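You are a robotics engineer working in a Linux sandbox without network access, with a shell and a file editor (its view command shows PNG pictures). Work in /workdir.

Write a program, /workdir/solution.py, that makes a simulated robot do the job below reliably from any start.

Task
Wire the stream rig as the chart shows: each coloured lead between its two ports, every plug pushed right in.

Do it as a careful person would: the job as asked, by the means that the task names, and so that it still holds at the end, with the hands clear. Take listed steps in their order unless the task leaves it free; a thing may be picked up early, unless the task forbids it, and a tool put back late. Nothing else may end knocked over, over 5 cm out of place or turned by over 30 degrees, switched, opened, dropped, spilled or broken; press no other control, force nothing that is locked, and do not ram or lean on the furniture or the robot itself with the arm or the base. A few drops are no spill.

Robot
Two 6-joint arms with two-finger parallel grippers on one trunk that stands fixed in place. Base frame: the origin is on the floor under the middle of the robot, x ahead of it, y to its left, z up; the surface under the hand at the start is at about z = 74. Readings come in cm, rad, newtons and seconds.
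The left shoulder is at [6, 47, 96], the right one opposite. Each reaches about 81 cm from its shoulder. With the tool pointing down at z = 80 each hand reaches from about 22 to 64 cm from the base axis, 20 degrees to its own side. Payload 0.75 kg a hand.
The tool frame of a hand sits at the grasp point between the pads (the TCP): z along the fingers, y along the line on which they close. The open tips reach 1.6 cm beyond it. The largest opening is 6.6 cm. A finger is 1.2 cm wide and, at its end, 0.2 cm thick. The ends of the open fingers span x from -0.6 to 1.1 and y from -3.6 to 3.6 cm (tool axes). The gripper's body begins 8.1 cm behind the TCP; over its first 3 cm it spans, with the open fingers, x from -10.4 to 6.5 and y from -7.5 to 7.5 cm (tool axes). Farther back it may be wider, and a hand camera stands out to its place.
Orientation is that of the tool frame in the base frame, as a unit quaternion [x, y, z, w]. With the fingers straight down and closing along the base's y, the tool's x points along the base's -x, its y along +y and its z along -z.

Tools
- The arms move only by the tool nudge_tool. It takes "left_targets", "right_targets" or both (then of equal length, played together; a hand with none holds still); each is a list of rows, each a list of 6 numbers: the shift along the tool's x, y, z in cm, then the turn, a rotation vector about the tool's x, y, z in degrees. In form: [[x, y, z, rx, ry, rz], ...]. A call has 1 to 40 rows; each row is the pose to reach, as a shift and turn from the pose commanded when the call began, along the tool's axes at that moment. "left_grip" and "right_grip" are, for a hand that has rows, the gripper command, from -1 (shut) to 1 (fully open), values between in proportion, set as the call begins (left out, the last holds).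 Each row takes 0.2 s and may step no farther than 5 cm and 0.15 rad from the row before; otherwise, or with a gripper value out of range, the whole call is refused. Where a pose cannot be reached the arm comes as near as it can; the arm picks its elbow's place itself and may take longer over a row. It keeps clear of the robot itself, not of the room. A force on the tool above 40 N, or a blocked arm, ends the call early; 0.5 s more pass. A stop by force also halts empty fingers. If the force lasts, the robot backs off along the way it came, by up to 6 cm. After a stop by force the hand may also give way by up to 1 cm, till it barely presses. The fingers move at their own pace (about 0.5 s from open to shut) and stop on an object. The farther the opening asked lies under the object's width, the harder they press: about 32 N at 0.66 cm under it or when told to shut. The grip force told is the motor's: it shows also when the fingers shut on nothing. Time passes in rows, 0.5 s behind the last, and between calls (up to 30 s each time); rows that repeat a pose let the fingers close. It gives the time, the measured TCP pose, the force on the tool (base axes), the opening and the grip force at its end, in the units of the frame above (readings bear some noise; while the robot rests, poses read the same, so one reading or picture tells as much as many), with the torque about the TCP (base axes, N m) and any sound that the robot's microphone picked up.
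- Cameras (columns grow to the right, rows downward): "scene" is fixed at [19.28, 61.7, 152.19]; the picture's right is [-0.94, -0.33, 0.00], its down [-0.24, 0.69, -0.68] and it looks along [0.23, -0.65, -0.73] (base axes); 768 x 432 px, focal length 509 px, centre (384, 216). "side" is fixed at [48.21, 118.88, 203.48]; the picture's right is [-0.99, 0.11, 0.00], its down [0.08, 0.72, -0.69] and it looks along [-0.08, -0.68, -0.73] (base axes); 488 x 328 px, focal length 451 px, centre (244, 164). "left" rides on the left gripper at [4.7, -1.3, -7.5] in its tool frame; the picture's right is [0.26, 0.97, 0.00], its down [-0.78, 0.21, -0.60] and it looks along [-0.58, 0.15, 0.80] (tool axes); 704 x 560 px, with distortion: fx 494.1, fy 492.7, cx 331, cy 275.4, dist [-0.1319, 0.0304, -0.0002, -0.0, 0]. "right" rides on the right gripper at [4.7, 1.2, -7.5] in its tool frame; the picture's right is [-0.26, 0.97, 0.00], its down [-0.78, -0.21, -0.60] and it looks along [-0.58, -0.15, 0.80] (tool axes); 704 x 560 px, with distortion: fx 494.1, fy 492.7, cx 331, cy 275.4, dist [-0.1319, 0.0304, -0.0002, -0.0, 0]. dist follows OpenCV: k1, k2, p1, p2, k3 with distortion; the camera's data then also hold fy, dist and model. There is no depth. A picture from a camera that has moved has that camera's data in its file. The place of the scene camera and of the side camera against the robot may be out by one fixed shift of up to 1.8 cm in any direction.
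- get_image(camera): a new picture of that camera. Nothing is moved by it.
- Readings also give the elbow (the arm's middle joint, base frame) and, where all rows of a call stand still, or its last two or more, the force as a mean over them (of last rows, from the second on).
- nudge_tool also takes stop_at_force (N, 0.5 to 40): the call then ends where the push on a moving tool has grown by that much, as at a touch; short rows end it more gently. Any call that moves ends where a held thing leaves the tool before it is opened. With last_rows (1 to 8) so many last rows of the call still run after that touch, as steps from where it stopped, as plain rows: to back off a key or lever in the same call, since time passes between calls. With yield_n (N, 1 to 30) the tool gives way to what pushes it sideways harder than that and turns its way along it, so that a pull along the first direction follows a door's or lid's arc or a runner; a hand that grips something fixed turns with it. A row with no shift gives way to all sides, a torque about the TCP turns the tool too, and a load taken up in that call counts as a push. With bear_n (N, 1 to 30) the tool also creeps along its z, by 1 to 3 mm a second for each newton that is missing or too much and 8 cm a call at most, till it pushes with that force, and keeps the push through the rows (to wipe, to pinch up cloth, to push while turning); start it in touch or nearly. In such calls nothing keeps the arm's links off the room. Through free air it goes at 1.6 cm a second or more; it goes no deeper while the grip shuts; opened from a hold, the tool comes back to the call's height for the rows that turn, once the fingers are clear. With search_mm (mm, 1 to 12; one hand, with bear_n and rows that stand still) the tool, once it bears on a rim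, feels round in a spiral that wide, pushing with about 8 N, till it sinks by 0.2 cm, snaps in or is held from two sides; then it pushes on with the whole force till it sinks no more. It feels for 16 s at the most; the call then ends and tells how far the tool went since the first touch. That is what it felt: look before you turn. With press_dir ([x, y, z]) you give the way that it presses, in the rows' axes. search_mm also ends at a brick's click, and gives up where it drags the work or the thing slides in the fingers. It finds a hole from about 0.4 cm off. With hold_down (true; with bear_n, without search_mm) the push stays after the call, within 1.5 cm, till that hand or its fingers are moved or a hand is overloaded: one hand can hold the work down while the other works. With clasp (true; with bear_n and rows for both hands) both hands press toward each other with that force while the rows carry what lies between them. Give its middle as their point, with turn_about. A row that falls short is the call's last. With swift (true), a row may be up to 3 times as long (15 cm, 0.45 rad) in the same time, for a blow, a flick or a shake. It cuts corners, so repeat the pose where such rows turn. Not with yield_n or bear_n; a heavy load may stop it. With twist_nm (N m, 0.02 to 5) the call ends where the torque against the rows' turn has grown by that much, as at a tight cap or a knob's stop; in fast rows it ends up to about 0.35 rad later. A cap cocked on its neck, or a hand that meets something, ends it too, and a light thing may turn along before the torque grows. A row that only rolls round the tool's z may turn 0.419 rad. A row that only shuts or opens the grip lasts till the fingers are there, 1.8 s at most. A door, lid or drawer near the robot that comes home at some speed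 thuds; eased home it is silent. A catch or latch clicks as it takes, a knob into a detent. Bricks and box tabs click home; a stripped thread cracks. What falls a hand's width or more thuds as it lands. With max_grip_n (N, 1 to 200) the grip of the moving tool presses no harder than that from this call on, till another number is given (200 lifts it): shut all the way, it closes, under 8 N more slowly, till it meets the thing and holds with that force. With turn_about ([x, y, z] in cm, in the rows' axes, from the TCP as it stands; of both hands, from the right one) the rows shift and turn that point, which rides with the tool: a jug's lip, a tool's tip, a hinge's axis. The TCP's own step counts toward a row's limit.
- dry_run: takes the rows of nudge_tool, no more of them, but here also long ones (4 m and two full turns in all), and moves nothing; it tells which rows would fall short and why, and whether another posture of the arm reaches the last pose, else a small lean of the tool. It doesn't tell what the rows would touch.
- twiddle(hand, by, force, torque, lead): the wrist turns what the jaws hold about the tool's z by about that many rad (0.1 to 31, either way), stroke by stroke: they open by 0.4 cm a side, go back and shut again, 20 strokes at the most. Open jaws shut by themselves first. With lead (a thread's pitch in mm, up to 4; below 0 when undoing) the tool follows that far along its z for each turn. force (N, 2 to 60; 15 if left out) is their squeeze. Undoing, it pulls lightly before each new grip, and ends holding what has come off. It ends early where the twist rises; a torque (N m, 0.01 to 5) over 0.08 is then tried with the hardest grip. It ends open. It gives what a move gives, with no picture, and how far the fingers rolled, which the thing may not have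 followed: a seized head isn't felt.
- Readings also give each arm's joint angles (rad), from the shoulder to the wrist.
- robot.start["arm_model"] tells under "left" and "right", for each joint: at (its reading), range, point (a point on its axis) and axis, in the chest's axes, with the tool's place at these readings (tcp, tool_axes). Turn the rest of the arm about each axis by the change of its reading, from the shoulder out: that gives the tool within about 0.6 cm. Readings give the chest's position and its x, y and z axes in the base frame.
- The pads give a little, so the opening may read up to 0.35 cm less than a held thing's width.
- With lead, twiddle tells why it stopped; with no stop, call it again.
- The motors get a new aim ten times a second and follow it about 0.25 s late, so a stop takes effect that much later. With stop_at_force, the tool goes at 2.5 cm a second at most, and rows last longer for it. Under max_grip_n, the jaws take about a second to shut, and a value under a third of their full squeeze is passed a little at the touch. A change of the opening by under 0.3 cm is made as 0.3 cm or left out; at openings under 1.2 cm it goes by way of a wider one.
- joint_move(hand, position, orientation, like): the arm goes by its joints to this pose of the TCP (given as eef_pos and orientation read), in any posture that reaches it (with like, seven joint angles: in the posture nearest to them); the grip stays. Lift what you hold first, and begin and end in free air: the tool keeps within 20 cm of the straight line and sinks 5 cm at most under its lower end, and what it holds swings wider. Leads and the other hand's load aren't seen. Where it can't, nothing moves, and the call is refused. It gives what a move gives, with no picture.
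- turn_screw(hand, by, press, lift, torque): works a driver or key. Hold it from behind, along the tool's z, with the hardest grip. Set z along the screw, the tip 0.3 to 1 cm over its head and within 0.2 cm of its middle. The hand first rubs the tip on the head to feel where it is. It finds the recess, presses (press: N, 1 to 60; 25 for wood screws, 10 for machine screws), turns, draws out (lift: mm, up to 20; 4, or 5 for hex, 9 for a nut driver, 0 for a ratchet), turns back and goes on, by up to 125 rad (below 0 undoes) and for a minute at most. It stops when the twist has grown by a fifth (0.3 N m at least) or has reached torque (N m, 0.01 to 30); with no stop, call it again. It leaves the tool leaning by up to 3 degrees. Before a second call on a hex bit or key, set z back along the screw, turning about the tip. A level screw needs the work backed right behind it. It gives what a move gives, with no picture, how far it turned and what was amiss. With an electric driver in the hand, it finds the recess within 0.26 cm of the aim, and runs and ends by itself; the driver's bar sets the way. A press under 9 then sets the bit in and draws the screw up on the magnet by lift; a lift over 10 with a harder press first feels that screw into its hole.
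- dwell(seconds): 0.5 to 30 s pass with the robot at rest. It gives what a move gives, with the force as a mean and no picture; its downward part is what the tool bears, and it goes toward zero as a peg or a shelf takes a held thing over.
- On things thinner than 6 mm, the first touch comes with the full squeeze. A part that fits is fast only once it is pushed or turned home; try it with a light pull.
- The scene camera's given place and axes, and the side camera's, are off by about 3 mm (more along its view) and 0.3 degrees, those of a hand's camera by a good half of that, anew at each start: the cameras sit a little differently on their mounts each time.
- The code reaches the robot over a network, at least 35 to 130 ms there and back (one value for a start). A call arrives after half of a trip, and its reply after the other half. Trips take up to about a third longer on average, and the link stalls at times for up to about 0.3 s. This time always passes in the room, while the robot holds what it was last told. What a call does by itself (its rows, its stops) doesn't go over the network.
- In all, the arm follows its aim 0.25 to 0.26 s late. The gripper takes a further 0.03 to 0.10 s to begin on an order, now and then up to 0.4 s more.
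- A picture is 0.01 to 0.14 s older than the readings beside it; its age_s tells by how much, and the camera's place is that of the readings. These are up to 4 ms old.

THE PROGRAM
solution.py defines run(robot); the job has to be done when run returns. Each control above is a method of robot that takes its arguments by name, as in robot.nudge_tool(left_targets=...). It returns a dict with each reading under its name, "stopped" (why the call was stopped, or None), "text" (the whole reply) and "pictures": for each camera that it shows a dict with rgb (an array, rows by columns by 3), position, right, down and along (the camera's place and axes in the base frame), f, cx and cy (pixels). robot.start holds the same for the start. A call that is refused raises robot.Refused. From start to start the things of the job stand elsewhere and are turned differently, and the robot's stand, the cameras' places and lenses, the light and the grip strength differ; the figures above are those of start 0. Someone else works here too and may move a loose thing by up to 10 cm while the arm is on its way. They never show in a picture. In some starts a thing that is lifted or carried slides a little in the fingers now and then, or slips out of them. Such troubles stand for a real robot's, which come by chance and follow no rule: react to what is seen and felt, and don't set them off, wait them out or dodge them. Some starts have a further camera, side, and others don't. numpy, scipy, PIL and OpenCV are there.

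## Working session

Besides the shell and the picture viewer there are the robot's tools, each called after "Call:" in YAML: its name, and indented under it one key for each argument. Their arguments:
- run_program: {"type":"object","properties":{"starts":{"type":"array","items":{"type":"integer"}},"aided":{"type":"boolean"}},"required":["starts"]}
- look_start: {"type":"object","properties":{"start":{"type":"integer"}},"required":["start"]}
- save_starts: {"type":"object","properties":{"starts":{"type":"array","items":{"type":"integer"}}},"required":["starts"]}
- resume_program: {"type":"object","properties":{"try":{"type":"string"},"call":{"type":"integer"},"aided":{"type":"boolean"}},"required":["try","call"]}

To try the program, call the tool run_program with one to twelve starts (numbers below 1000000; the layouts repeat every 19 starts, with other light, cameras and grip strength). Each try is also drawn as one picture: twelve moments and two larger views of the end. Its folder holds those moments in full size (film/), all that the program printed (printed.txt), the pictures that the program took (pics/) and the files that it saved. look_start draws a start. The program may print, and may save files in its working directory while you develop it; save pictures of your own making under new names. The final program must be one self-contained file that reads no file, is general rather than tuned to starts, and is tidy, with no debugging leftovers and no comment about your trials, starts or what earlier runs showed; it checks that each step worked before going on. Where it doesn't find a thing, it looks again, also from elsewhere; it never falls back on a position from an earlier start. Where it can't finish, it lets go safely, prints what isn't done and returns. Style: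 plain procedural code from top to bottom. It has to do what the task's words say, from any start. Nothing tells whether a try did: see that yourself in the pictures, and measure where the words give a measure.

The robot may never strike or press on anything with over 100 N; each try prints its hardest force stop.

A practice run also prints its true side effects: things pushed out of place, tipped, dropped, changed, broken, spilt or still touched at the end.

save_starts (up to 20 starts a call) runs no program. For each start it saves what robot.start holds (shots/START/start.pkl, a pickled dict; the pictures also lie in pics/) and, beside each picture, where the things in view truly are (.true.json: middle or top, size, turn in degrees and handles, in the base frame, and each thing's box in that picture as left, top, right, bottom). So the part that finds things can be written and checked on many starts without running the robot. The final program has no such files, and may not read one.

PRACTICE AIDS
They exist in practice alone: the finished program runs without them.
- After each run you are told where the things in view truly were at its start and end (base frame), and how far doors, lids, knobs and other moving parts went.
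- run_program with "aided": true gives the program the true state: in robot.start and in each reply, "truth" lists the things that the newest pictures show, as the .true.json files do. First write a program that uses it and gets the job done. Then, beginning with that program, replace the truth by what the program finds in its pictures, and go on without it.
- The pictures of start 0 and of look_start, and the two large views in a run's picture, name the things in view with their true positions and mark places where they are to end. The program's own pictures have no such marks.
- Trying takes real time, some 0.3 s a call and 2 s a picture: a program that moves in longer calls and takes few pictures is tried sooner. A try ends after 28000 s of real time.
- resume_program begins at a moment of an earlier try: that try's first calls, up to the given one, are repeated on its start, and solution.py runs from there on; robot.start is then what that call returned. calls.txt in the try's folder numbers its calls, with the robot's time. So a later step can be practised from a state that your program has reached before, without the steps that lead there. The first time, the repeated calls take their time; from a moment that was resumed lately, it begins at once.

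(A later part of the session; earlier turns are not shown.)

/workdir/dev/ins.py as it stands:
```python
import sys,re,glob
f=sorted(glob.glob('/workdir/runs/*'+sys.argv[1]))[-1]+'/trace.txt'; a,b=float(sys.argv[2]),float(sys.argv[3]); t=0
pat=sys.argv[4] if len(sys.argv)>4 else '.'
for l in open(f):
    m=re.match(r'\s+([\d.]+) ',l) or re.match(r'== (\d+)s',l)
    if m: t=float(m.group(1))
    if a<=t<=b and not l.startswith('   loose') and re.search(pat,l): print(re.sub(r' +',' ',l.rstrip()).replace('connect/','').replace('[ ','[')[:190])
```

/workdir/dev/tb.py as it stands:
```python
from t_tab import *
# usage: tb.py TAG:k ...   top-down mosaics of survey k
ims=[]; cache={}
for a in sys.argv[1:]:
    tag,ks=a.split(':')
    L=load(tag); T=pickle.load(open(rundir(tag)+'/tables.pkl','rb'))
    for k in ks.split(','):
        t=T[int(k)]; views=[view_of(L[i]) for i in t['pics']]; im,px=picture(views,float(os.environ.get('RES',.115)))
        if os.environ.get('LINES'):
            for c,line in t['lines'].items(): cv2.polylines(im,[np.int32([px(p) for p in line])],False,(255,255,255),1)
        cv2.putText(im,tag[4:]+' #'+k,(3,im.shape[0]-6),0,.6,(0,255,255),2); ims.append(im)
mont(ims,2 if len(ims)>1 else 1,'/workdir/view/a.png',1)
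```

Call:
run_program:
  starts: [1,6,7,16]

```text
start 1: the program ran to its end; ended at 157 s after 106 calls; force stops 0; side effects: none; picture: runs/034_start1/film.png
truly, at the start (base frame, cm): blue lead middle [33.4, 28.0, 74.3]; blue plug middle [44.0, 26.2, 74.7], turned -114.0 degrees; blue plug middle [41.9, 21.4, 74.7], turned -114.0 degrees; red lead middle [34.5, 16.2, 74.3]; red plug middle [44.5, 13.5, 74.5], turned -120.0 degrees; red plug middle [41.9, 9.0, 74.5], turned -120.0 degrees; black lead middle [30.7, 0.1, 74.3]; black plug middle [40.4, 3.3, 74.6], turned -86.0 degrees; black plug middle [40.8, -1.9, 74.6], turned -86.0 degrees; purple lead middle [29.0, -11.3, 74.3]; purple plug middle [38.5, -7.1, 74.5], turned -81.0 degrees; purple plug middle [39.4, -12.3, 74.5], turned -81.0 degrees; yellow lead middle [30.2, -23.5, 74.3]; yellow plug middle [38.7, -17.5, 74.7], turned -67.0 degrees; yellow plug middle [40.1, -21.1, 74.7], turned -63.0 degrees; orange lead middle [28.7, -33.0, 74.7]
truly, at the end (base frame, cm): blue lead middle [34.1, 36.7, 68.2]; blue plug middle [34.0, 37.5, 52.1], turned -72.0 degrees; blue plug middle [37.4, 24.3, 74.7], turned 13.0 degrees; red lead middle [25.3, 20.2, 74.3]; red plug middle [22.8, 32.8, 74.5], turned -6.0 degrees; red plug middle [38.6, 20.9, 74.5], turned -76.0 degrees; black lead middle [30.7, 0.1, 74.3]; black plug middle [40.4, 3.3, 74.6], turned -86.0 degrees; black plug middle [40.8, -1.9, 74.6], turned -86.0 degrees; purple lead middle [29.0, -11.3, 74.3]; purple plug middle [38.5, -7.1, 74.5], turned -81.0 degrees; purple plug middle [39.4, -12.3, 74.5], turned -81.0 degrees; yellow lead middle [30.2, -23.5, 74.3]; yellow plug middle [38.7, -17.5, 74.7],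 turned -67.0 degrees; yellow plug middle [40.1, -21.1, 74.7], turned -63.0 degrees; orange lead middle [32.3, -53.8, 69.0]
real 191s cpu 24s pics 28 rss 272

start 6: the program ran to its end; ended at 224 s after 152 calls; force stops 0; side effects: none; picture: runs/034_start6/film.png
truly, at the start (base frame, cm): blue lead middle [26.9, 25.7, 74.3]; blue plug middle [37.2, 28.8, 74.7], turned -88.0 degrees; blue plug middle [37.4, 23.6, 74.7], turned -88.0 degrees; red lead middle [35.7, 31.2, 74.4]; red plug middle [46.0, 31.4, 74.5], turned -104.0 degrees; red plug middle [44.7, 26.3, 74.5], turned -104.0 degrees; black lead middle [36.1, 16.0, 74.3]; black plug middle [46.1, 18.4, 74.6], turned -91.0 degrees; black plug middle [46.0, 13.2, 74.6], turned -91.0 degrees; purple lead middle [34.4, 2.6, 74.3]; purple plug middle [43.5, 7.6, 74.5], turned -75.0 degrees; purple plug middle [44.8, 2.6, 74.5], turned -75.0 degrees; yellow lead middle [27.2, -1.0, 74.4]; yellow plug middle [37.6, -2.1, 74.7], turned -108.0 degrees; yellow plug middle [35.8, -7.0, 74.7], turned -112.0 degrees; orange lead middle [33.9, -10.4, 74.3]
truly, at the end (base frame, cm): blue lead middle [30.9, 51.4, 68.6]; blue plug middle [30.1, 51.7, 52.9], turned -52.0 degrees; blue plug middle [41.5, 43.4, 74.7], turned 159.0 degrees; red lead middle [24.8, 34.7, 74.3]; red plug middle [24.0, 47.0, 74.5], turned -15.0 degrees; red plug middle [37.8, 35.5, 74.5], turned -77.0 degrees; black lead middle [36.1, 16.0, 74.3]; black plug middle [46.1, 18.4, 74.6], turned -91.0 degrees; black plug middle [46.0, 13.2, 74.6], turned -91.0 degrees; purple lead middle [34.4, 2.6, 74.3]; purple plug middle [43.5, 7.6, 74.5], turned -75.0 degrees; purple plug middle [44.8, 2.6, 74.5], turned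 -75.0 degrees; yellow lead middle [27.2, -1.0, 74.4]; yellow plug middle [37.6, -2.1, 74.7], turned -108.0 degrees; yellow plug middle [35.8, -7.0, 74.7], turned -112.0 degrees; orange lead middle [29.9, -37.3, 69.6]
real 272s cpu 29s pics 32 rss 273

start 7: the program ran to its end; ended at 179 s after 127 calls; force stops 0; side effects: rig red lead a does not stay where it was left; picture: runs/034_start7/film.png
truly, at the start (base frame, cm): blue lead middle [29.9, 28.9, 74.3]; blue plug middle [40.5, 30.0, 74.7], turned -98.0 degrees; blue plug middle [39.8, 24.8, 74.7], turned -98.0 degrees; red lead middle [36.7, 16.8, 74.3]; red plug middle [46.9, 18.9, 74.5], turned -93.0 degrees; red plug middle [46.6, 13.7, 74.5], turned -93.0 degrees; black lead middle [33.7, 8.2, 74.3]; black plug middle [43.9, 9.5, 74.6], turned -98.0 degrees; black plug middle [43.2, 4.3, 74.6], turned -98.0 degrees; purple lead middle [34.0, 0.0, 74.4]; purple plug middle [44.2, -2.4, 74.5], turned -118.0 degrees; purple plug middle [41.3, -7.6, 74.6], turned -122.0 degrees; yellow lead middle [40.0, -8.3, 74.3]; yellow plug middle [50.4, -9.3, 74.7], turned -111.0 degrees; yellow plug middle [48.7, -14.2, 74.7], turned -110.0 degrees; orange lead middle [32.4, -23.7, 74.3]
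truly, at the end (base frame, cm): blue lead middle [35.5, 41.3, 68.3]; blue plug middle [35.4, 42.2, 52.3], turned -81.0 degrees; blue plug middle [37.8, 28.6, 74.7], turned -83.0 degrees; red lead middle [25.7, 22.4, 68.6]; red plug middle [24.4, 19.6, 53.3], turned 3.0 degrees; red plug middle [38.3, 24.3, 74.8], turned 96.0 degrees; black lead middle [33.7, 8.2, 74.3]; black plug middle [43.9, 9.5, 74.6], turned -98.0 degrees; black plug middle [43.2, 4.3, 74.6], turned -98.0 degrees; purple lead middle [34.0, 0.0, 74.4]; purple plug middle [44.2, -2.4, 74.5], turned -118.0 degrees; purple plug middle [41.3, -7.6, 74.6], turned -122.0 degrees; yellow lead middle [40.0, -8.3, 74.3]; yellow plug middle [50.4, -9.3, 74.7], turned -111.0 degrees; yellow plug middle [48.7, -14.2, 74.7], turned -110.0 degrees; orange lead middle [32.8, -35.2, 74.4]
real 240s cpu 27s pics 30 rss 272

start 16: the program ran to its end; ended at 195 s after 129 calls; force stops 0; side effects: rig green lead a on the floor; rig green lead is still touched; picture: runs/034_start16/film.png
truly, at the start (base frame, cm): blue lead middle [39.7, 34.0, 74.3]; blue plug middle [50.4, 33.6, 74.7], turned -106.0 degrees; blue plug middle [48.9, 28.6, 74.7], turned -106.0 degrees; red lead middle [32.8, 17.7, 74.3]; red plug middle [41.6, 23.0, 74.5], turned -72.0 degrees; red plug middle [43.2, 18.2, 74.5], turned -77.0 degrees; black lead middle [41.4, 12.9, 74.3]; black plug middle [51.4, 14.6, 74.6], turned -95.0 degrees; black plug middle [51.0, 9.5, 74.6], turned -95.0 degrees; purple lead middle [35.0, 0.3, 74.3]; purple plug middle [45.1, 3.0, 74.5], turned -89.0 degrees; purple plug middle [45.2, -2.2, 74.5], turned -89.0 degrees; yellow lead middle [38.7, -9.2, 74.3]; yellow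 plug middle [49.0, -7.5, 74.7], turned -95.0 degrees; yellow plug middle [48.6, -12.7, 74.7], turned -95.0 degrees; orange lead middle [38.7, -16.1, 74.3]
truly, at the end (base frame, cm): blue lead middle [41.1, 47.3, 68.0]; blue plug middle [41.0, 48.0, 51.8], turned -76.0 degrees; blue plug middle [42.2, 34.6, 74.7], turned -30.0 degrees; red lead middle [24.4, 31.5, 68.1]; red plug middle [22.9, 28.6, 52.5], turned -13.0 degrees; red plug middle [36.6, 30.8, 74.9], turned 81.0 degrees; black lead middle [41.4, 12.8, 74.3]; black plug middle [51.4, 14.6, 74.6], turned -94.0 degrees; black plug middle [51.0, 9.5, 74.6], turned -95.0 degrees; purple lead middle [35.0, 0.3, 74.3]; purple plug middle [45.1, 3.0, 74.5], turned -89.0 degrees; purple plug middle [45.2, -2.2, 74.5], turned -89.0 degrees; yellow lead middle [38.7, -9.2, 74.3]; yellow plug middle [49.0, -7.5, 74.7], turned -95.0 degrees; yellow plug middle [48.6, -12.7, 74.7], turned -95.0 degrees; orange lead middle [33.9, -35.9, 75.0]
real 320s cpu 26s pics 30 rss 274
```

```bash
cd /workdir/dev; for s in 1 6 7 16; do echo "#### $s"; python3 ins.py 034_start$s 0 400 '==|AMISS|plan|pinch|drag|heard' | cut -c1-150; done; RES=.16 LINES=1 python3 tb.py 034_start1:1,2,3,4 034_start7:1,2,3,4 034_start16:2,4
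```

```text
#### 1
 plan #0 | un
== 35s UNHOOK Bl(-4.9,34.3,-23;0.98)
 plan #1 | un
== 58s UNHOOK Gr(-5.8,-37.9,-8;0.98)
 plan #2 | un G<O
== 76s UNHOOK Or(-11.0,-26.2,-16;0.98)
 plan #3 | un G<O O<G
== 98s carry red -20,27>32
 pinch left [-19.99 27.31 1.6 ] [-26. 31.7 2.6]
 plan #4 | un B<R G<O O<G
== 135s UNHOOK Rl(-10.1,37.0,6;0.97)
 plan #5 | un G<O O<G
 plan #6 | un G<O O<G
#### 6
 plan #0 | un B<R P<Y
== 36s carry blue -27,18>32
 pinch left [-25.98 21.13 1.61] [-25.77 31.83 2.61]
 plan #1 | un P<Y
== 67s UNHOOK Bl(-12.3,35.8,17;0.97)
 plan #2 | un P<Y
== 89s UNHOOK Gr(-9.4,-40.2,7;0.99)
 plan #3 | un P<Y
== 112s carry orange -21,-15>-32
 pinch right [-20.86 -15.38 1.6 ] [-26. -31.91 2.6 ]
 plan #4 | un G<O P<Y
== 150s UNHOOK Or(-11.3,-38.2,-12;0.99)
 plan #5 | un G<O P<Y
== 171s carry red -19,28>32
 pinch left [-18.92 27.84 1.74] [-26.01 31.41 2.74]
 plan #6 | un B<R G<O P<Y
== 201s UNHOOK Rl(-10.1,34.5,-1;0.98)
 plan #7 | un G<O P<Y
 plan #8 | un G<O O<G P<Y
#### 7
 plan #0 | un Y<P
== 35s UNHOOK Bl(-13.4,33.1,-7;0.98)
 plan #1 | un Y<P
== 55s UNHOOK Gr(-8.5,-37.7,-19;0.98)
 plan #2 | un Y<P
== 76s carry orange -28,-20>-32
 pinch right [-26.61 -18.47 1.61] [-25.84 -31.9 2.61]
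 plan #3 | un G<O Y<P
== 110s UNHOOK Or(-11.4,-33.2,17;0.98)
!! AMISS a finger landed on something beside the orange plug
 plan #4 | un G<O Y<P
== 126s carry red -24,20>32
 pinch left [-23.59 19.64 1.74] [-26.02 31.77 2.74]
 plan #5 | un B<R G<O Y<P
== 155s UNHOOK Rl(-9.2,34.3,-3;0.99)
 plan #6 | un G<O Y<P
 plan #7 | un G<O Y<P
#### 16
 plan #0 | un
== 35s UNHOOK Bl(-3.5,31.7,-15;0.99)
 plan #1 | un
== 58s UNHOOK Gr(-16.6,-32.3,5;0.98)
 75.3 r put_down/let_go/go [-29.82 -41.39 8.69] [-80. 2. -0.] F [-0. -2. -4.] w 2.55 heard: thud, thud
 plan #2 | un
== 78s carry orange -21,-16>-32
 pinch right [-21.13 -16.41 1.6 ] [-26. -31.87 2.6 ]
 plan #3 | un G<O
== 115s UNHOOK Or(-11.7,-37.8,-10;0.98)
 plan #4 | un
== 134s carry red -27,13>32
 pinch left [-26.87 12.78 1.6 ] [-25.99 31.79 2.6 ]
 plan #5 | un B<R
== 171s UNHOOK Rl(-9.7,37.7,6;0.99)
 plan #6 | un
 plan #7 | un
```

View /workdir/view/a.png

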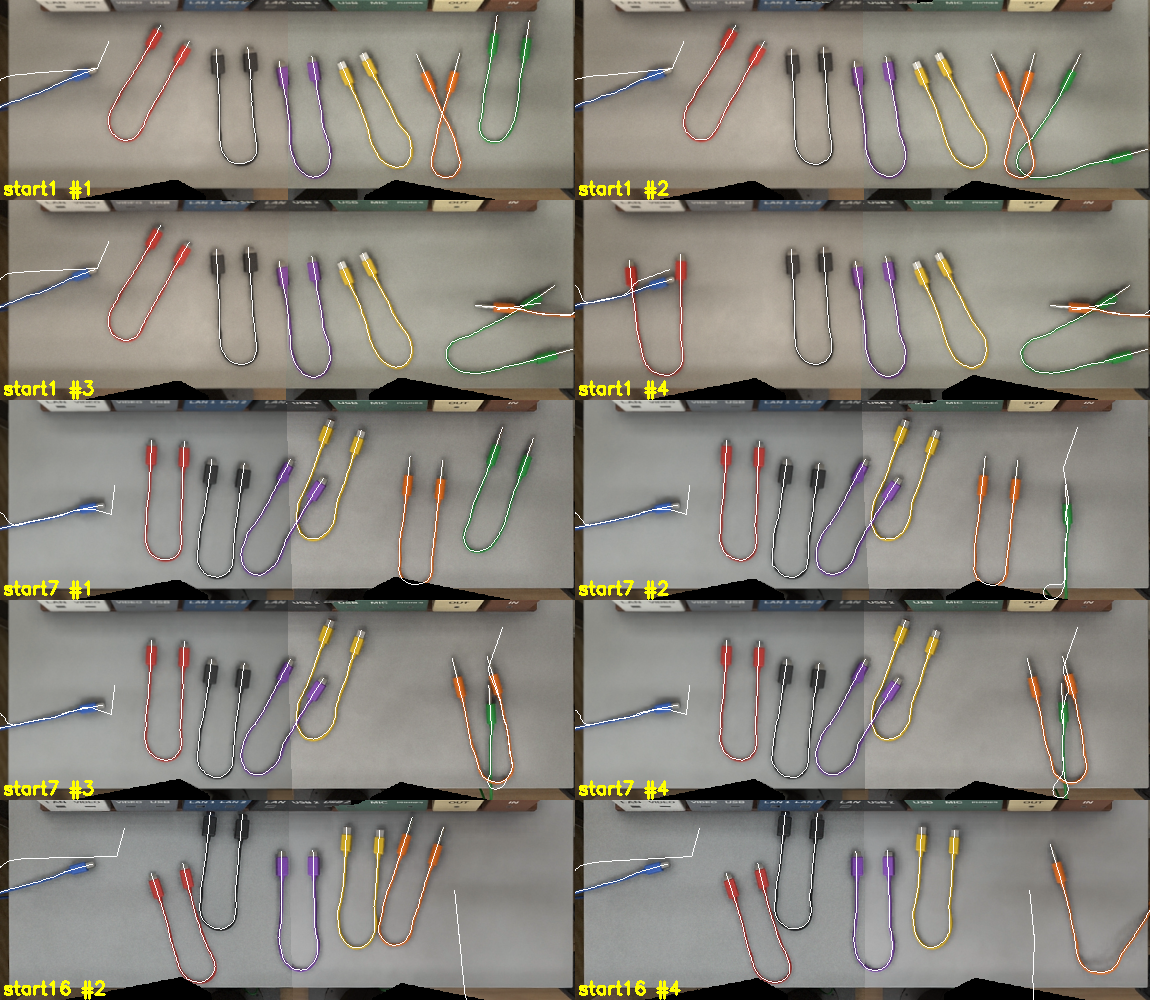

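```bash
cd /workdir && wc -l src/* && cat build.sh && cat src/1_core.py
```

```text
   289 src/1_core.py
   261 src/2_arm.py
   206 src/3_plug.py
   131 src/4_table.py
   197 src/5_plan.py
   659 src/6_job.py
    78 src/debug_tail.py
  1821 total
#!/bin/bash
cd /workdir
python3 - "$1" <<'PY'
import sys,glob
s="\n\n".join(open(f).read().strip("\n")+"\n" for f in sorted(glob.glob('src/[0-9]_*.py')))
open('dev/sol.py','w').write(s)
open('solution.py','w').write(s+("" if sys.argv[1]=="final" else open('src/debug_tail.py').read()))
PY
python3 -c "import sys; sys.path.insert(0,'dev'); import sol"
import itertools
from collections import Counter, defaultdict
from types import SimpleNamespace

import cv2
import numpy as np
from PIL import Image, ImageDraw, ImageFont
from scipy.spatial.transform import Rotation

TABLE_Z, PORT_Z, TOP_Z, DEPTH, WALL_X = 74.0, 4.05, 7.05, 10.6, 11.0
PITCH, BOX_GAP, RIG_WIDTH = 4.4, 1.0, 75.4
BOXES = [("CONSOLE", 8.05, 9.4, (170, 170, 160), ("LAN", "VIDEO")),
         ("CAPTURE", 8.04, 9.4, (76, 78, 80), ("VIDEO", "USB")),
         ("ROUTER", 8.09, 9.4, (40, 62, 88), ("LAN 1", "LAN 2")),
         ("MINI PC", 9.01, 13.8, (42, 42, 42), ("LAN", "USB 1", "USB 2")),
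         ("INTERFACE", 11.66, 13.8, (52, 78, 64), ("USB", "MIC", "PHONES")),
         ("PREAMP", 5.85, 6.8, (165, 148, 105), ("OUT",)),
         ("PHONES AMP", 5.78, 6.8, (78, 48, 34), ("IN",))]
LABEL_WIDTH = {"LAN": 2.84, "USB": 2.84, "MIC": 2.48, "OUT": 2.81, "IN": 1.4}
LETTERS = {"A": (1.05, -.024, 1.0), "B": (1.05, -.009, .895), "C": (1.05, -.009, .954), "D": (1.05, .002, .886),
           "E": (.969, .004, .815), "F": (.888, .03, .773), "H": (1.05, -.03, .872), "I": (.404, -.015, .211),
           "L": (.888, .008, .746), "M": (1.211, -.016, 1.018), "N": (1.05, -.017, .872), "O": (1.131, -.026, 1.018),
           "P": (.969, .004, .846), "R": (1.05, .01, .898), "S": (.969, -.029, .893), "T": (.888, -.005, .869),
           "U": (1.05, -.019, .879), "V": (.969, -.009, .91), "1": (.808, -.114, .474), "2": (.808, -.046, .711),
           " ": (.404, 0, 0)}
HOLES = {"LAN": (1.29, 0.91), "VIDEO": (1.52, 0.56), "USB": (1.33, 0.56), "JACK": (0.73, 0.73)}
TEXELS = 40
LENS = np.array([[494.0, 0, 380], [0, 494, 310], [0, 0, 1]])
SIZE = (800, 620)
PIXEL_RAYS = np.dstack([*np.meshgrid((np.arange(SIZE[0]) - 380) / 494, (np.arange(SIZE[1]) - 310) / 494),
                        np.ones(SIZE[::-1])]).astype(np.float32)
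FINGER = np.array([[-2.94, .73, -6], [-.26, 0, 1.52], [.76, 0, 1.52], [.71, .19, 1.63], [2.04, 3, -5], [-2.94, 5, -6]])
KNUCKLE = np.array([[2.07, 0, -5], [2.07, 6, -5], [-2.94, 6, -6], [-2.94, .73, -6]])


def turn(vector):
    return Rotation.from_rotvec(vector).as_matrix()


def frame(rotation=np.eye(3), position=(0, 0, 0)):
    pose = np.eye(4)
    pose[:3, :3], pose[:3, 3] = rotation, position
    return pose


def apply(pose, points):
    return np.asarray(points) @ pose[:3, :3].T + pose[:3, 3]


def inverse(pose):
    return frame(pose[:3, :3].T, -pose[:3, :3].T @ pose[:3, 3])


def shifted(pose, step):
    return frame(turn(step[3:]) @ pose[:3, :3], pose[:3, 3] + step[:3])


def step_between(start, goal):
    return np.r_[goal[:3, 3] - start[:3, 3], Rotation.from_matrix(goal[:3, :3] @ start[:3, :3].T).as_rotvec()]


def project(camera, points):
    local = (np.asarray(points) - camera[:3, 3]) @ camera[:3, :3]
    return local[..., :2] / np.maximum(local[..., 2:], 0.05) * LENS[0, 0] + LENS[:2, 2]


MOUNT = {"left": frame(Rotation.from_euler("ZYX", [75.12, 0, -36.62], degrees=True).as_matrix(), [4.71, -1.25, -7.57]),
         "right": frame(Rotation.from_euler("ZYX", [104.85, 0, -36.62], degrees=True).as_matrix(), [4.71, 1.26, -7.46])}


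def stamp(sheet, shape, y, height, width, tall, colour):
    """Paints a 0..1 shape, stretched to width x tall cm, on a sheet about the point (y, height)."""
    scale = np.array([width / shape.shape[1], tall / shape.shape[0]]) * TEXELS
    centre = np.array([40 - y, height]) * TEXELS
    corner = np.floor(centre - scale * shape.shape[::-1] / 2).astype(int) - 2
    size = np.ceil(scale * shape.shape[::-1]).astype(int) + 5
    soft = cv2.GaussianBlur(np.pad(shape, 20), (0, 0), 0.4 / scale[0], sigmaY=0.4 / scale[1])
    offset = centre - corner - scale * (np.array(soft.shape[::-1]) - 1) / 2
    alpha = cv2.warpAffine(soft, np.c_[np.diag(scale), offset], tuple(size))[..., None]
    area = sheet[corner[1]:corner[1] + size[1], corner[0]:corner[0] + size[0]]
    area += alpha * (np.float32(colour) - area)


def write(sheet, word, y, height, width, colour):
    cap = width / sum(LETTERS[letter][0] for letter in word)
    edge, middles = y + width / 2, []
    for letter in word:
        advance, offset, ink = LETTERS[letter]
        if ink:
            canvas = Image.new("L", (300, 300))
            ImageDraw.Draw(canvas).text((20, 20), letter, fill=255, font=ImageFont.load_default(200), stroke_width=6)
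            middles.append(edge - (advance / 2 + offset) * cap)
            stamp(sheet, np.float32(canvas.crop(canvas.getbbox())) / 255, middles[-1], height, ink * cap, 1.03 * cap, colour)
        edge -= advance * cap
    return middles


def draw_rig():
    front = np.full((12 * TEXELS, 80 * TEXELS, 3), 28, np.float32)
    top = front.copy()
    slab = np.ones((200, 800), np.float32)
    disc = cv2.circle(np.zeros((201, 201), np.float32), (100, 100), 100, 1, -1)
    ports, marks, edge = [], [], RIG_WIDTH / 2
    stamp(front, slab, 0, 1.25, 79.0, 1.0, (50, 32, 22))
    for name, name_width, width, colour, labels in BOXES:
        y = edge - width / 2
        edge -= width + BOX_GAP
        ink = (25, 25, 22) if sum(colour) > 400 else (175, 175, 165)
        stamp(front, slab, y, 4.85, width, 6.2, colour)
        stamp(top, slab, y, 0.2 + DEPTH / 2, width, DEPTH + 0.2, colour)
        for k in range(5):
            stamp(top, slab, y, 0.3 + 7.01 + 0.648 * k, 0.73 * width, 0.24, (22, 22, 20))
        marks += [(8.3, y + side * 0.365 * width, TOP_Z, 1.0, 1.8) for side in (-1, 1)]
        marks += [(4.54, m, TOP_Z, 0.9, 1.0) for m in mirrored(top, name, y, 4.54, name_width, ink)]
        for k, label in enumerate(labels):
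            at = y - (k - (len(labels) - 1) / 2) * PITCH
            kind = label.split()[0] if label.split()[0] in HOLES else "JACK"
            ports.append({"name": f"{name} {label}", "kind": kind, "y": at})
            (wide, tall), shape = HOLES[kind], disc if kind == "JACK" else slab
            stamp(front, shape, at, 0.3 + PORT_Z, wide + 0.14, tall + 0.14, (125, 125, 120))
            stamp(front, shape, at, 0.3 + PORT_Z, wide, tall, (28, 28, 28))
            marks.append((0, at, PORT_Z, wide / 2 + 0.25, tall / 2 + 0.25))
            size = LABEL_WIDTH.get(label, 3.69)
            marks += [(0, m, PORT_Z + 2.067, 0.6, 0.68) for m in mirrored(front, label, at, PORT_Z + 2.067, size, ink)]
            marks += [(1.155, m, TOP_Z, 0.6, 0.7) for m in mirrored(top, label, at, 1.155, size, ink)]
    return front, top, ports, np.array(marks)


def mirrored(sheet, word, y, height, width, colour):
    return write(sheet[::-1], word, y, (len(sheet) - 1) / TEXELS - 0.3 - height, width, colour)


FRONT, TOP, PORTS, MARKS = draw_rig()


def plane_points(camera, axis, level, rays=PIXEL_RAYS):
    """Where the pixels' rays meet the plane on which a coordinate has the given level."""
    rays = rays @ np.float32(camera[:3, :3].T)
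    reach = np.float32(level - camera[axis, 3]) / (rays[..., axis] + np.float32(1e-9))
    return np.float32(camera[:3, 3]) + rays * np.where(reach > 0, np.minimum(reach, 1e3), 1e3)[..., None]


def render_rig(camera, rays=PIXEL_RAYS, blur=1.0):
    picture, seen = np.zeros(rays.shape, np.float32), np.zeros(rays.shape[:2], bool)
    distance = np.hypot(camera[0, 3], camera[2, 3] - TOP_Z) * 1.15
    for sheet, axis, level, span in ((TOP, 2, TOP_Z, DEPTH), (FRONT, 0, 0, TOP_Z)):
        facing = (camera[axis, 3] - level) * (1 if axis else -1) / distance
        if facing < 0.05:
            continue
        points = plane_points(camera, axis, level, rays)
        along, across = points[..., 2 - axis], points[..., 1]
        inside = (along > 0) & (along < span) & (abs(across) < RIG_WIDTH / 2)
        sigma = 0.7 * blur * TEXELS * distance / LENS[0, 0]
        soft = cv2.GaussianBlur(sheet, (0, 0), sigma, sigmaY=sigma / max(facing, 0.25))
        picture[inside] = cv2.remap(soft, (40 - across) * TEXELS, (along + 0.3) * TEXELS, cv2.INTER_LINEAR)[inside]
        seen |= inside
    return picture, seen


def finger_mask(hand, opening, margin):
    mask = np.zeros(SIZE[::-1], np.uint8)
    for side in (-1, 1):
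        for part in (FINGER, KNUCKLE):
            outline = project(MOUNT[hand], (part + [0, opening / 2, 0]) * [1, side, 1])
            cv2.fillPoly(mask, [cv2.convexHull(np.int32(np.round(outline)))], 1)
    return cv2.dilate(mask, cv2.getStructuringElement(cv2.MORPH_ELLIPSE, (2 * margin + 1,) * 2)) > 0


def develop(picture, hand, opening):
    lens = np.array([[picture["f"], 0, picture["cx"]], [0, picture["fy"], picture["cy"]], [0, 0, 1]])
    maps = cv2.initUndistortRectifyMap(lens, np.array(picture["dist"], float), None, LENS, SIZE, cv2.CV_32FC1)
    rgb = cv2.remap(np.float32(picture["rgb"]), *maps, cv2.INTER_CUBIC)
    inside = cv2.remap(np.ones(picture["rgb"].shape[:2], np.uint8), *maps, cv2.INTER_NEAREST)
    inside = cv2.erode(inside, np.ones((5, 5), np.uint8)) > 0
    axes = Rotation.from_matrix(np.c_[picture["right"], picture["down"], picture["along"]]).as_matrix()
    return {"rgb": rgb, "grey": cv2.GaussianBlur(rgb.mean(2), (0, 0), 0.7), "hand": hand, "opening": opening,
            "free": inside & ~finger_mask(hand, opening, 9), "clear": inside & ~finger_mask(hand, opening, 6), "read": frame(axes, picture["position"])}


def match_marks(view, camera, reach):
    drawn, seen = render_rig(camera)
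    drawn, usable = drawn.mean(2), seen & view["free"]
    points, pixels = [], []
    for x, y, z, wide, tall in MARKS:
        up = np.array([1, 0, 0] if x else [0, 0, 1])
        corners = project(camera, [np.array([x, y + a * wide, z]) + b * tall * up for a, b in ((-1, -1), (1, -1), (1, 1), (-1, 1))])
        low, high = np.int32(corners.min(0)), np.int32(corners.max(0)) + 2
        if (low < reach).any() or (high + reach > SIZE).any() or cv2.contourArea(np.float32(corners)) < 90:
            continue
        window = np.s_[low[1]:high[1], low[0]:high[0]]
        shape = cv2.fillPoly(np.zeros(usable[window].shape, np.uint8), [np.int32(np.round(corners - low))], 1)
        mask = shape * usable[window]
        if mask.sum() < 0.7 * shape.sum() or drawn[window][mask > 0].std() < 3:
            continue
        scores = cv2.matchTemplate(view["grey"][low[1] - reach:high[1] + reach, low[0] - reach:high[0] + reach],
                                   drawn[window], cv2.TM_CCOEFF_NORMED, mask=mask)
        scores = np.nan_to_num(scores, nan=0, posinf=0, neginf=0)
        row, column = np.unravel_index(scores.argmax(), scores.shape)
        if scores[row, column] < 0.72 or not (0 < row < 2 * reach and 0 < column < 2 * reach):
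            continue
        fine = [(a - c) / (2 * (a - 2 * b + c) - 1e-9) for a, b, c in
                (scores[row, column - 1:column + 2], scores[row - 1:row + 2, column])]
        points.append((x, y, z))
        pixels.append(project(camera, (x, y, z)) + [column - reach, row - reach] + fine)
    return np.reshape(points, (-1, 3)), np.reshape(pixels, (-1, 2))


def fit_camera(guess, spread, camera, points, pixels, tolerances):
    stiffness = np.linalg.inv(spread)
    for tolerance in tolerances:
        now = project(camera, points)
        slopes = np.stack([(project(shifted(camera, 1e-4 * e), points) - now).ravel() / 1e-4 for e in np.eye(6)], 1)
        misses = np.linalg.norm(pixels - now, axis=1)
        weights = np.repeat(1 / (1 + (misses / tolerance) ** 2) ** 2, 2) / 0.6 ** 2
        evidence = slopes.T @ (slopes * weights[:, None])
        pull = slopes.T @ (weights * (pixels - now).ravel()) - stiffness @ step_between(guess, camera)
        camera = shifted(camera, np.linalg.solve(evidence + stiffness, pull))
    return camera, evidence, np.linalg.norm(pixels - project(camera, points), axis=1)


def rough_camera(view, guess, reach):
    """Turns the camera so that the drawn rig, seen coarsely, lies on the pictured one."""
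    small = cv2.resize(view["rgb"], None, fx=0.2, fy=0.2, interpolation=cv2.INTER_AREA)
    free = cv2.resize(np.float32(view["free"]), None, fx=0.2, fy=0.2, interpolation=cv2.INTER_AREA) > 0.99
    pad = reach // 5
    rays = np.dstack([*np.meshgrid((np.arange(-pad, 160 + pad) * 5 + 2 - 380) / 494, (np.arange(-pad, 124 + pad) * 5 + 2 - 310) / 494)])
    rays = np.float32(np.dstack([rays, np.ones(rays.shape[:2])]))

    def features(rgb):
        log = np.log(np.maximum(rgb, 0) + 12)
        return [log.mean(2), 3 * (log[..., 0] - log[..., 2]), 5 * (log[..., 1] - log.mean(2))]

    def slide(a, b):
        return cv2.matchTemplate(np.float32(a), np.float32(b), cv2.TM_CCORR)
    drawn, seen = render_rig(guess, rays, 4)
    count = slide(seen, free) + 1e-3
    cross = first = second = 0
    for a, b in zip(features(drawn), features(small)):
        a, b = (a - a[seen].mean()) * seen, (b - b[free].mean()) * free
        sum_a, sum_b = slide(a, free), slide(seen, b)
        cross += slide(a, b) - sum_a * sum_b / count
        first += slide(a * a, free) - sum_a ** 2 / count
        second += slide(seen, b * b) - sum_b ** 2 / count
    scores = cross / np.sqrt(np.maximum(first * second, 1)) * np.minimum(count / (0.5 * count.max()), 1)
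    row, column = np.unravel_index(scores.argmax(), scores.shape)
    shift = np.array([column - pad, row - pad]) * 5.0
    middle = np.mean(np.nonzero(seen[row:row + 124, column:column + 160] & free), 1)[::-1] * 5
    ray = np.r_[(middle + shift - LENS[:2, 2]) / 494, 1]
    points = plane_points(guess, 0, 1.0, np.float32(ray[None]))
    depth = np.linalg.norm(points[0] - guess[:3, 3]) / np.linalg.norm(ray)
    return shifted(guess, np.r_[guess[:3, :3] @ np.r_[shift / 494 * depth, 0], 0, 0, 0]), scores.max()


def locate(view, guess, spread, camera=None, reaches=(14, 5)):
    camera = guess if camera is None else camera
    for reach in reaches:
        points, pixels = match_marks(view, camera, reach)
        if len(points) < 2:
            return camera, np.zeros((6, 6)), np.zeros(0)
        camera, evidence, misses = fit_camera(guess, spread, camera, points, pixels, np.geomspace(2 * reach, max(1.5, reach / 4), 8))
    return camera, evidence, misses


JOINTS = [0, 1, 3, 4, 5, 6]
DOWN = np.diag([-1.0, 1.0, -1.0])


def attitude(tilt, yaw=0.0):
    """The hand's orientation: fingers down, then swung forward by tilt and turned about the vertical by yaw."""
    return turn([0, 0, yaw]) @ turn([0, -tilt, 0]) @ DOWN


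def load_arm(start, hand):
    model, chest = start["arm_model"][hand], frame(np.transpose(start["chest axes"]), start["chest position"])
    axes = np.array(model["axis"])[JOINTS] @ chest[:3, :3].T
    return {"at": np.array(model["at"])[JOINTS], "range": np.array(model["range"])[JOINTS],
            "points": apply(chest, np.array(model["point"])[JOINTS]), "axes": axes / np.linalg.norm(axes, axis=1)[:, None],
            "tool": chest @ frame(Rotation.from_matrix(np.transpose(model["tool_axes"])).as_matrix(), model["tcp"])}


def forward(arm, angles):
    """The tool's pose at these joint angles, the joints' places, and the tool's motion for a turn of each joint."""
    pose, points, axes = np.eye(4), [], []
    for point, axis, rotation in zip(arm["points"], arm["axes"], turn(arm["axes"] * (angles - arm["at"])[:, None])):
        points.append(apply(pose, point))
        axes.append(pose[:3, :3] @ axis)
        pose = pose @ frame(rotation, point - rotation @ point)
    pose = pose @ arm["tool"]
    return pose, np.array(points), np.vstack([np.cross(axes, pose[:3, 3] - np.array(points)).T, np.transpose(axes)])
```

```bash
cd /workdir && cat src/2_arm.py
```

```text
HANDS = ("left", "right")
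SIDE = {"left": 1, "right": -1}
TRAVEL_Z, TRUNK_X = 9.5, 17.5
HAND_BODY = np.array([[-10.6, 2.5, -8.1], [-10.6, 2.5, -14], [-3.5, 7.5, -8.1], [3.5, 7.5, -8.1], [6.5, 3, -8.1], [5, 3, -6.8], [4, 4, -20]])
PRIOR = np.r_[8, 10, 0.05, 0.05, np.tile([0.03, 0.015, 0.015, 0.06, 0.05, 0.06] + [0.2] * 3 + [0.004] * 3, 2)]
JITTER = np.diag([0.04] * 3 + [0.0012] * 3) ** 2
PLAY = np.array([3.2, 12.5, 6.5, 2, 2.5, 2.5]) / 1000
STIFFNESS = np.array([80, 350, 300, 50, 120, 50]) * 100
RIG_GUESS = np.array([52.0, 0, TABLE_Z])


class Amiss(Exception):
    """A step did not work."""


def part(hand):
    return slice(4, 16) if hand == "left" else slice(16, 28)


def rig_pose(job):
    return frame(turn([0, 0, job.errors[3]]), RIG_GUESS + job.errors[:3])


def angles_of(job, hand):
    angles = np.array(job.reading[f"{hand}_joint angles"])[JOINTS]
    finer = solve(job.arms[hand], read_pose(job, hand), angles)
    return angles if finer is None or abs(finer - angles).max() > 0.1 else finer


def read_pose(job, hand):
    return frame(Rotation.from_quat(job.reading[f"{hand}_orientation"]).as_matrix(), job.reading[f"{hand}_eef_pos"])


def tool_pose(job, hand):
    """Where the hand truly is, in the rig's frame."""
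    return inverse(rig_pose(job)) @ forward(job.arms[hand], angles_of(job, hand) + job.errors[part(hand)][:6])[0]


def mount(job, hand):
    slip = job.errors[part(hand)][6:]
    return MOUNT[hand] @ frame(turn(slip[3:]), slip[:3])


def expected_camera(job, hand, angles, carried):
    """The camera's pose in the rig's frame and its slopes against the errors; carried is its read pose on the tool."""
    to_rig, own = inverse(rig_pose(job)), job.errors[part(hand)]
    tool, points, motion = forward(job.arms[hand], angles + own[:6])
    camera = to_rig @ tool @ carried @ frame(turn(own[9:]), own[6:9])
    axes, slopes = to_rig[:3, :3] @ motion[3:], np.zeros((6, 28))
    slopes[:3, :3], slopes[:, 3] = -to_rig[:3, :3], [camera[1, 3], -camera[0, 3], 0, 0, 0, -1]
    swing = np.cross(axes.T, camera[:3, 3] - apply(to_rig, points)).T
    slopes[:, part(hand)] = np.c_[np.vstack([swing, axes]), np.kron(np.eye(2), camera[:3, :3])]
    return camera, slopes


def calibrate(job, rounds):
    for _ in range(rounds):
        stiffness, pull = np.diag(PRIOR ** -2.0), -job.errors / PRIOR ** 2
        for hand, angles, carried, camera, weight in job.sightings:
            expected, slopes = expected_camera(job, hand, angles, carried)
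            miss = step_between(expected, camera)
            weight = weight / (1 + miss @ weight @ miss / 60) if len(job.sightings) > 8 else weight
            stiffness, pull = stiffness + slopes.T @ weight @ slopes, pull + slopes.T @ weight @ miss
        job.doubt = np.linalg.inv(stiffness)
        job.errors = job.errors + job.doubt @ pull


def study(job, hand, picture):
    """Finds where a hand's picture was taken from, and learns the arm's errors from it."""
    view, angles = develop(picture, hand, job.reading[f"{hand}_width"]), angles_of(job, hand)
    carried = inverse(forward(job.arms[hand], angles)[0]) @ view["read"]
    guess, slopes = expected_camera(job, hand, angles, carried)
    spread = slopes @ job.doubt @ slopes.T + JITTER
    vague = np.sqrt(np.trace(spread[:3, :3])) / 20 + np.sqrt(np.trace(spread[3:, 3:]))
    if vague < 0.02:
        camera, evidence, misses = locate(view, guess, 4 * spread, reaches=(10, 4))
    else:
        twists = (0, -0.06, 0.06, -0.12, 0.12) if vague > 0.06 else (0,)
        reach = int(np.clip(vague * 900, 40, 240)) // 5 * 5
        rough = max((rough_camera(view, guess @ frame(turn([0, 0, twist])), reach) for twist in twists), key=lambda found: found[1])
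        camera, evidence, misses = locate(view, guess, 4 * spread, rough[0], (20, 10, 4))
    view["marks"] = int((misses < 1).sum())
    view["sure"] = view["marks"] >= (3 if vague < 0.02 else 15) and view["marks"] > 0.6 * len(misses)
    view["camera"] = camera if view["sure"] else guess
    view["guess"] = guess
    if view["sure"]:
        job.sightings.append((hand, angles, carried, camera, evidence @ np.linalg.inv(np.eye(6) + JITTER @ evidence)))
        calibrate(job, 4 if vague > 0.02 else 1)
    return view


def look(job, hand):
    return study(job, hand, job.robot.get_image(camera=hand)["pictures"][hand])


def solve(arm, goal, angles):
    """The joint angles that bring the tool to the goal (base frame), or None."""
    for _ in range(40):
        pose, _, motion = forward(arm, angles)
        miss = step_between(pose, goal)
        if np.abs(miss * [1, 1, 1, 20, 20, 20]).max() < 0.003:
            return angles
        change = np.linalg.solve(motion, miss)
        angles = np.clip(angles + change * min(1, 0.4 / np.abs(change).max()), *arm["range"].T)
    return None


def posture(job, hand, goal, seed=None):
    """The true joint angles at which the hand is at the goal (rig frame) and how far the arm is stretched; None out of reach."""
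    arm, goal = job.arms[hand], rig_pose(job) @ goal
    wrist = apply(goal, [0, 0, -20]) - arm["points"][1]
    stretch = np.linalg.norm(wrist)
    if stretch > 60.3:
        return None, stretch
    if seed is None:
        swing = np.arctan2(abs(wrist[1]), wrist[0])
        seed = np.array([swing, 0.3, 1.8, 0, 1.0, swing])
        pose, _, motion = forward(arm, seed)
        seed[5] += motion[3:, 5] @ step_between(pose, goal)[3:]
    return solve(arm, goal, seed), stretch


def hand_points(opening):
    shares = np.linspace(0, 1, 9)[:, None]
    finger = np.vstack([FINGER[a] + shares * (FINGER[b] - FINGER[a]) for a, b in ((1, 0), (1, 5), (2, 4))]) + [0, opening / 2, 0]
    half = np.vstack([finger, HAND_BODY])
    return np.vstack([half, half * [1, -1, 1]])


def clearance(goal, opening):
    """The least gap between the hand and the rig, the wall or (the fingers apart) the table."""
    points = apply(goal, hand_points(opening))
    to_boxes = np.max([-points[:, 0], points[:, 2] - TOP_Z, abs(points[:, 1]) - RIG_WIDTH / 2 - 2], 0)
    return min(to_boxes.min(), WALL_X - 0.5 - points[:, 0].max(), apply(goal, HAND_BODY)[:, 2].min() - 0.8)


def cramped(job, goal):
    """Whether the hand, down at the table at this pose, would meet the robot's own body."""
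    return apply(rig_pose(job) @ goal, hand_points(0))[:, 0].min() < TRUNK_X


def strain(job, hand, goal, opening, margin=0.25):
    """A cost for holding this pose: infinite if it can't be held, high near the arm's limits."""
    if clearance(goal, opening) < margin:
        return np.inf
    angles, stretch = posture(job, hand, goal)
    if angles is None or stretch > 59.9 or angles[4] < 0.22 or abs(angles[3]) > 2.2 or abs(angles[5]) > 2.85:
        return np.inf
    return max(0, stretch - 56) ** 2 / 4 + 12 * max(0, 0.55 - angles[4])


def nudge(job, hand, rows, opening=None, **options):
    if opening is not None:
        options[f"{hand}_grip"] = float(np.clip(opening / 3.3 - 1, -1, 1))
    try:
        job.reading = job.robot.nudge_tool(**{f"{hand}_targets": rows}, **options)
    except job.robot.Refused as refusal:
        raise Amiss(str(refusal))
    if job.reading["stopped"]:
        job.lag[hand] = np.zeros(6)
    return job.reading["stopped"]


def grip(job, hand, opening):
    nudge(job, hand, [[0.0] * 6], opening)
    return job.reading[f"{hand}_width"]


def drive(job, hand, aim, pace, opening=None):
    """Moves the joints' command to these angles, along a straight line of the tool."""
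    arm = job.arms[hand]
    move = inverse(forward(arm, angles_of(job, hand) + job.lag[hand])[0]) @ forward(arm, aim)[0]
    shift, spin = move[:3, 3], Rotation.from_matrix(move[:3, :3]).as_rotvec()
    count = int(min(40, max(1, np.ceil(np.linalg.norm(shift) / pace), np.ceil(np.linalg.norm(spin) / 0.12))))
    return nudge(job, hand, [(np.r_[shift, np.degrees(spin)] * k / count).tolist() for k in range(1, count + 1)], opening)


def angles_for(job, hand, goal):
    """The joint readings at which the hand is at the goal, on the way from where it is."""
    offsets, start = job.errors[part(hand)][:6], tool_pose(job, hand)
    angles, way = angles_of(job, hand) + offsets, step_between(start, goal)
    for share in np.linspace(0, 1, 2 + int(np.abs(way / [12, 12, 12, 0.4, 0.4, 0.4]).max()))[1:]:
        angles, _ = posture(job, hand, shifted(start, share * way), angles)
        if angles is None:
            raise Amiss(f"the {hand} hand can't reach {goal[:3, 3].round(1)}")
    return angles - offsets


def go(job, hand, goal, pace=3.0, opening=None):
    """One straight move to the goal, with each joint aimed beyond it by the lag that its friction causes."""
    angles = angles_for(job, hand, goal)
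    change = angles - angles_of(job, hand)
    lag = np.where(abs(change) > 0.2 * PLAY, np.sign(change) * PLAY, np.clip(job.lag[hand], -PLAY, PLAY))
    stop = drive(job, hand, angles + lag, pace, opening)
    if stop:
        raise Amiss(stop)
    job.lag[hand] = lag


def press(job, hand, goal, point, force, lag):
    """Aims the soft joints so that, with the hand at the goal, this point of the tool pushes straight at the rig."""
    angles = angles_for(job, hand, goal)
    tool, _, motion = forward(job.arms[hand], angles)
    push = rig_pose(job)[:3, 0] * force
    aim = angles + lag + motion.T @ np.r_[push, np.cross(tool[:3, :3] @ point, push)] / STIFFNESS
    if not drive(job, hand, aim, 0.35):
        job.lag[hand] = aim - angles_of(job, hand)


def creep(job, hand, goal, lag, senses, gain):
    """A short step in which each joint keeps its sense; gives the lag anew, as the joints that moved have shown it."""
    before = angles_of(job, hand)
    press(job, hand, goal, np.zeros(3), 0, lag)
    return lag + gain * ((angles_of(job, hand) - before) * senses > 0.0008) * (job.lag[hand] - lag)


def settle(job, hand, goal, tolerance=0.15, tries=4, pace=3.0, opening=None):
    """Moves to the goal and corrects till the hand is within the tolerance; gives the distance that is left."""
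    for _ in range(tries):
        go(job, hand, goal, pace, opening)
        left, opening = np.linalg.norm(tool_pose(job, hand)[:3, 3] - goal[:3, 3]), None
        if left < tolerance:
            break
    return left


def raised(pose, height):
    return frame(pose[:3, :3], [*pose[:2, 3], max(pose[2, 3], height)])


def swing(job, hand, goal, pace=3.0, opening=None):
    """A move through free air; a wide turn goes by way of the posture that lies halfway."""
    here, there = tool_pose(job, hand), posture(job, hand, goal)[0]
    if there is not None:
        now = angles_of(job, hand) + job.errors[part(hand)][:6]
        if abs(there - now).max() > 1.8:
            halfway = inverse(rig_pose(job)) @ forward(job.arms[hand], (now + there) / 2)[0]
            go(job, hand, frame(halfway[:3, :3], (here + goal)[:3, 3] / 2 + [-2, 0, 2]), pace, opening)
    go(job, hand, goal, pace, opening)


def travel(job, hand, goal, opening=None):
    """Takes the empty hand over the leads to the goal."""
    here = tool_pose(job, hand)
    if here[2, 3] < TRAVEL_Z - 1.5:
        go(job, hand, raised(here, TRAVEL_Z))
    if goal[2, 3] < TRAVEL_Z - 1.5:
        swing(job, hand, raised(goal, TRAVEL_Z), 4.0, opening)
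    swing(job, hand, goal, 4.0, opening)


def park(job, hand):
    """Takes the hand up out of the other's way, to where its camera looks straight down on its half of the table."""
    side = SIDE[hand]
    goal = frame(np.diag([-side, side, -1.0]), [-13.2, 20 * side, 51]) @ inverse(MOUNT[hand])
    if np.linalg.norm(tool_pose(job, hand)[:3, 3] - goal[:3, 3]) > 4:
        travel(job, hand, goal, 6.6)


def take_turn(job, hand):
    park(job, HANDS[hand == "left"])
```

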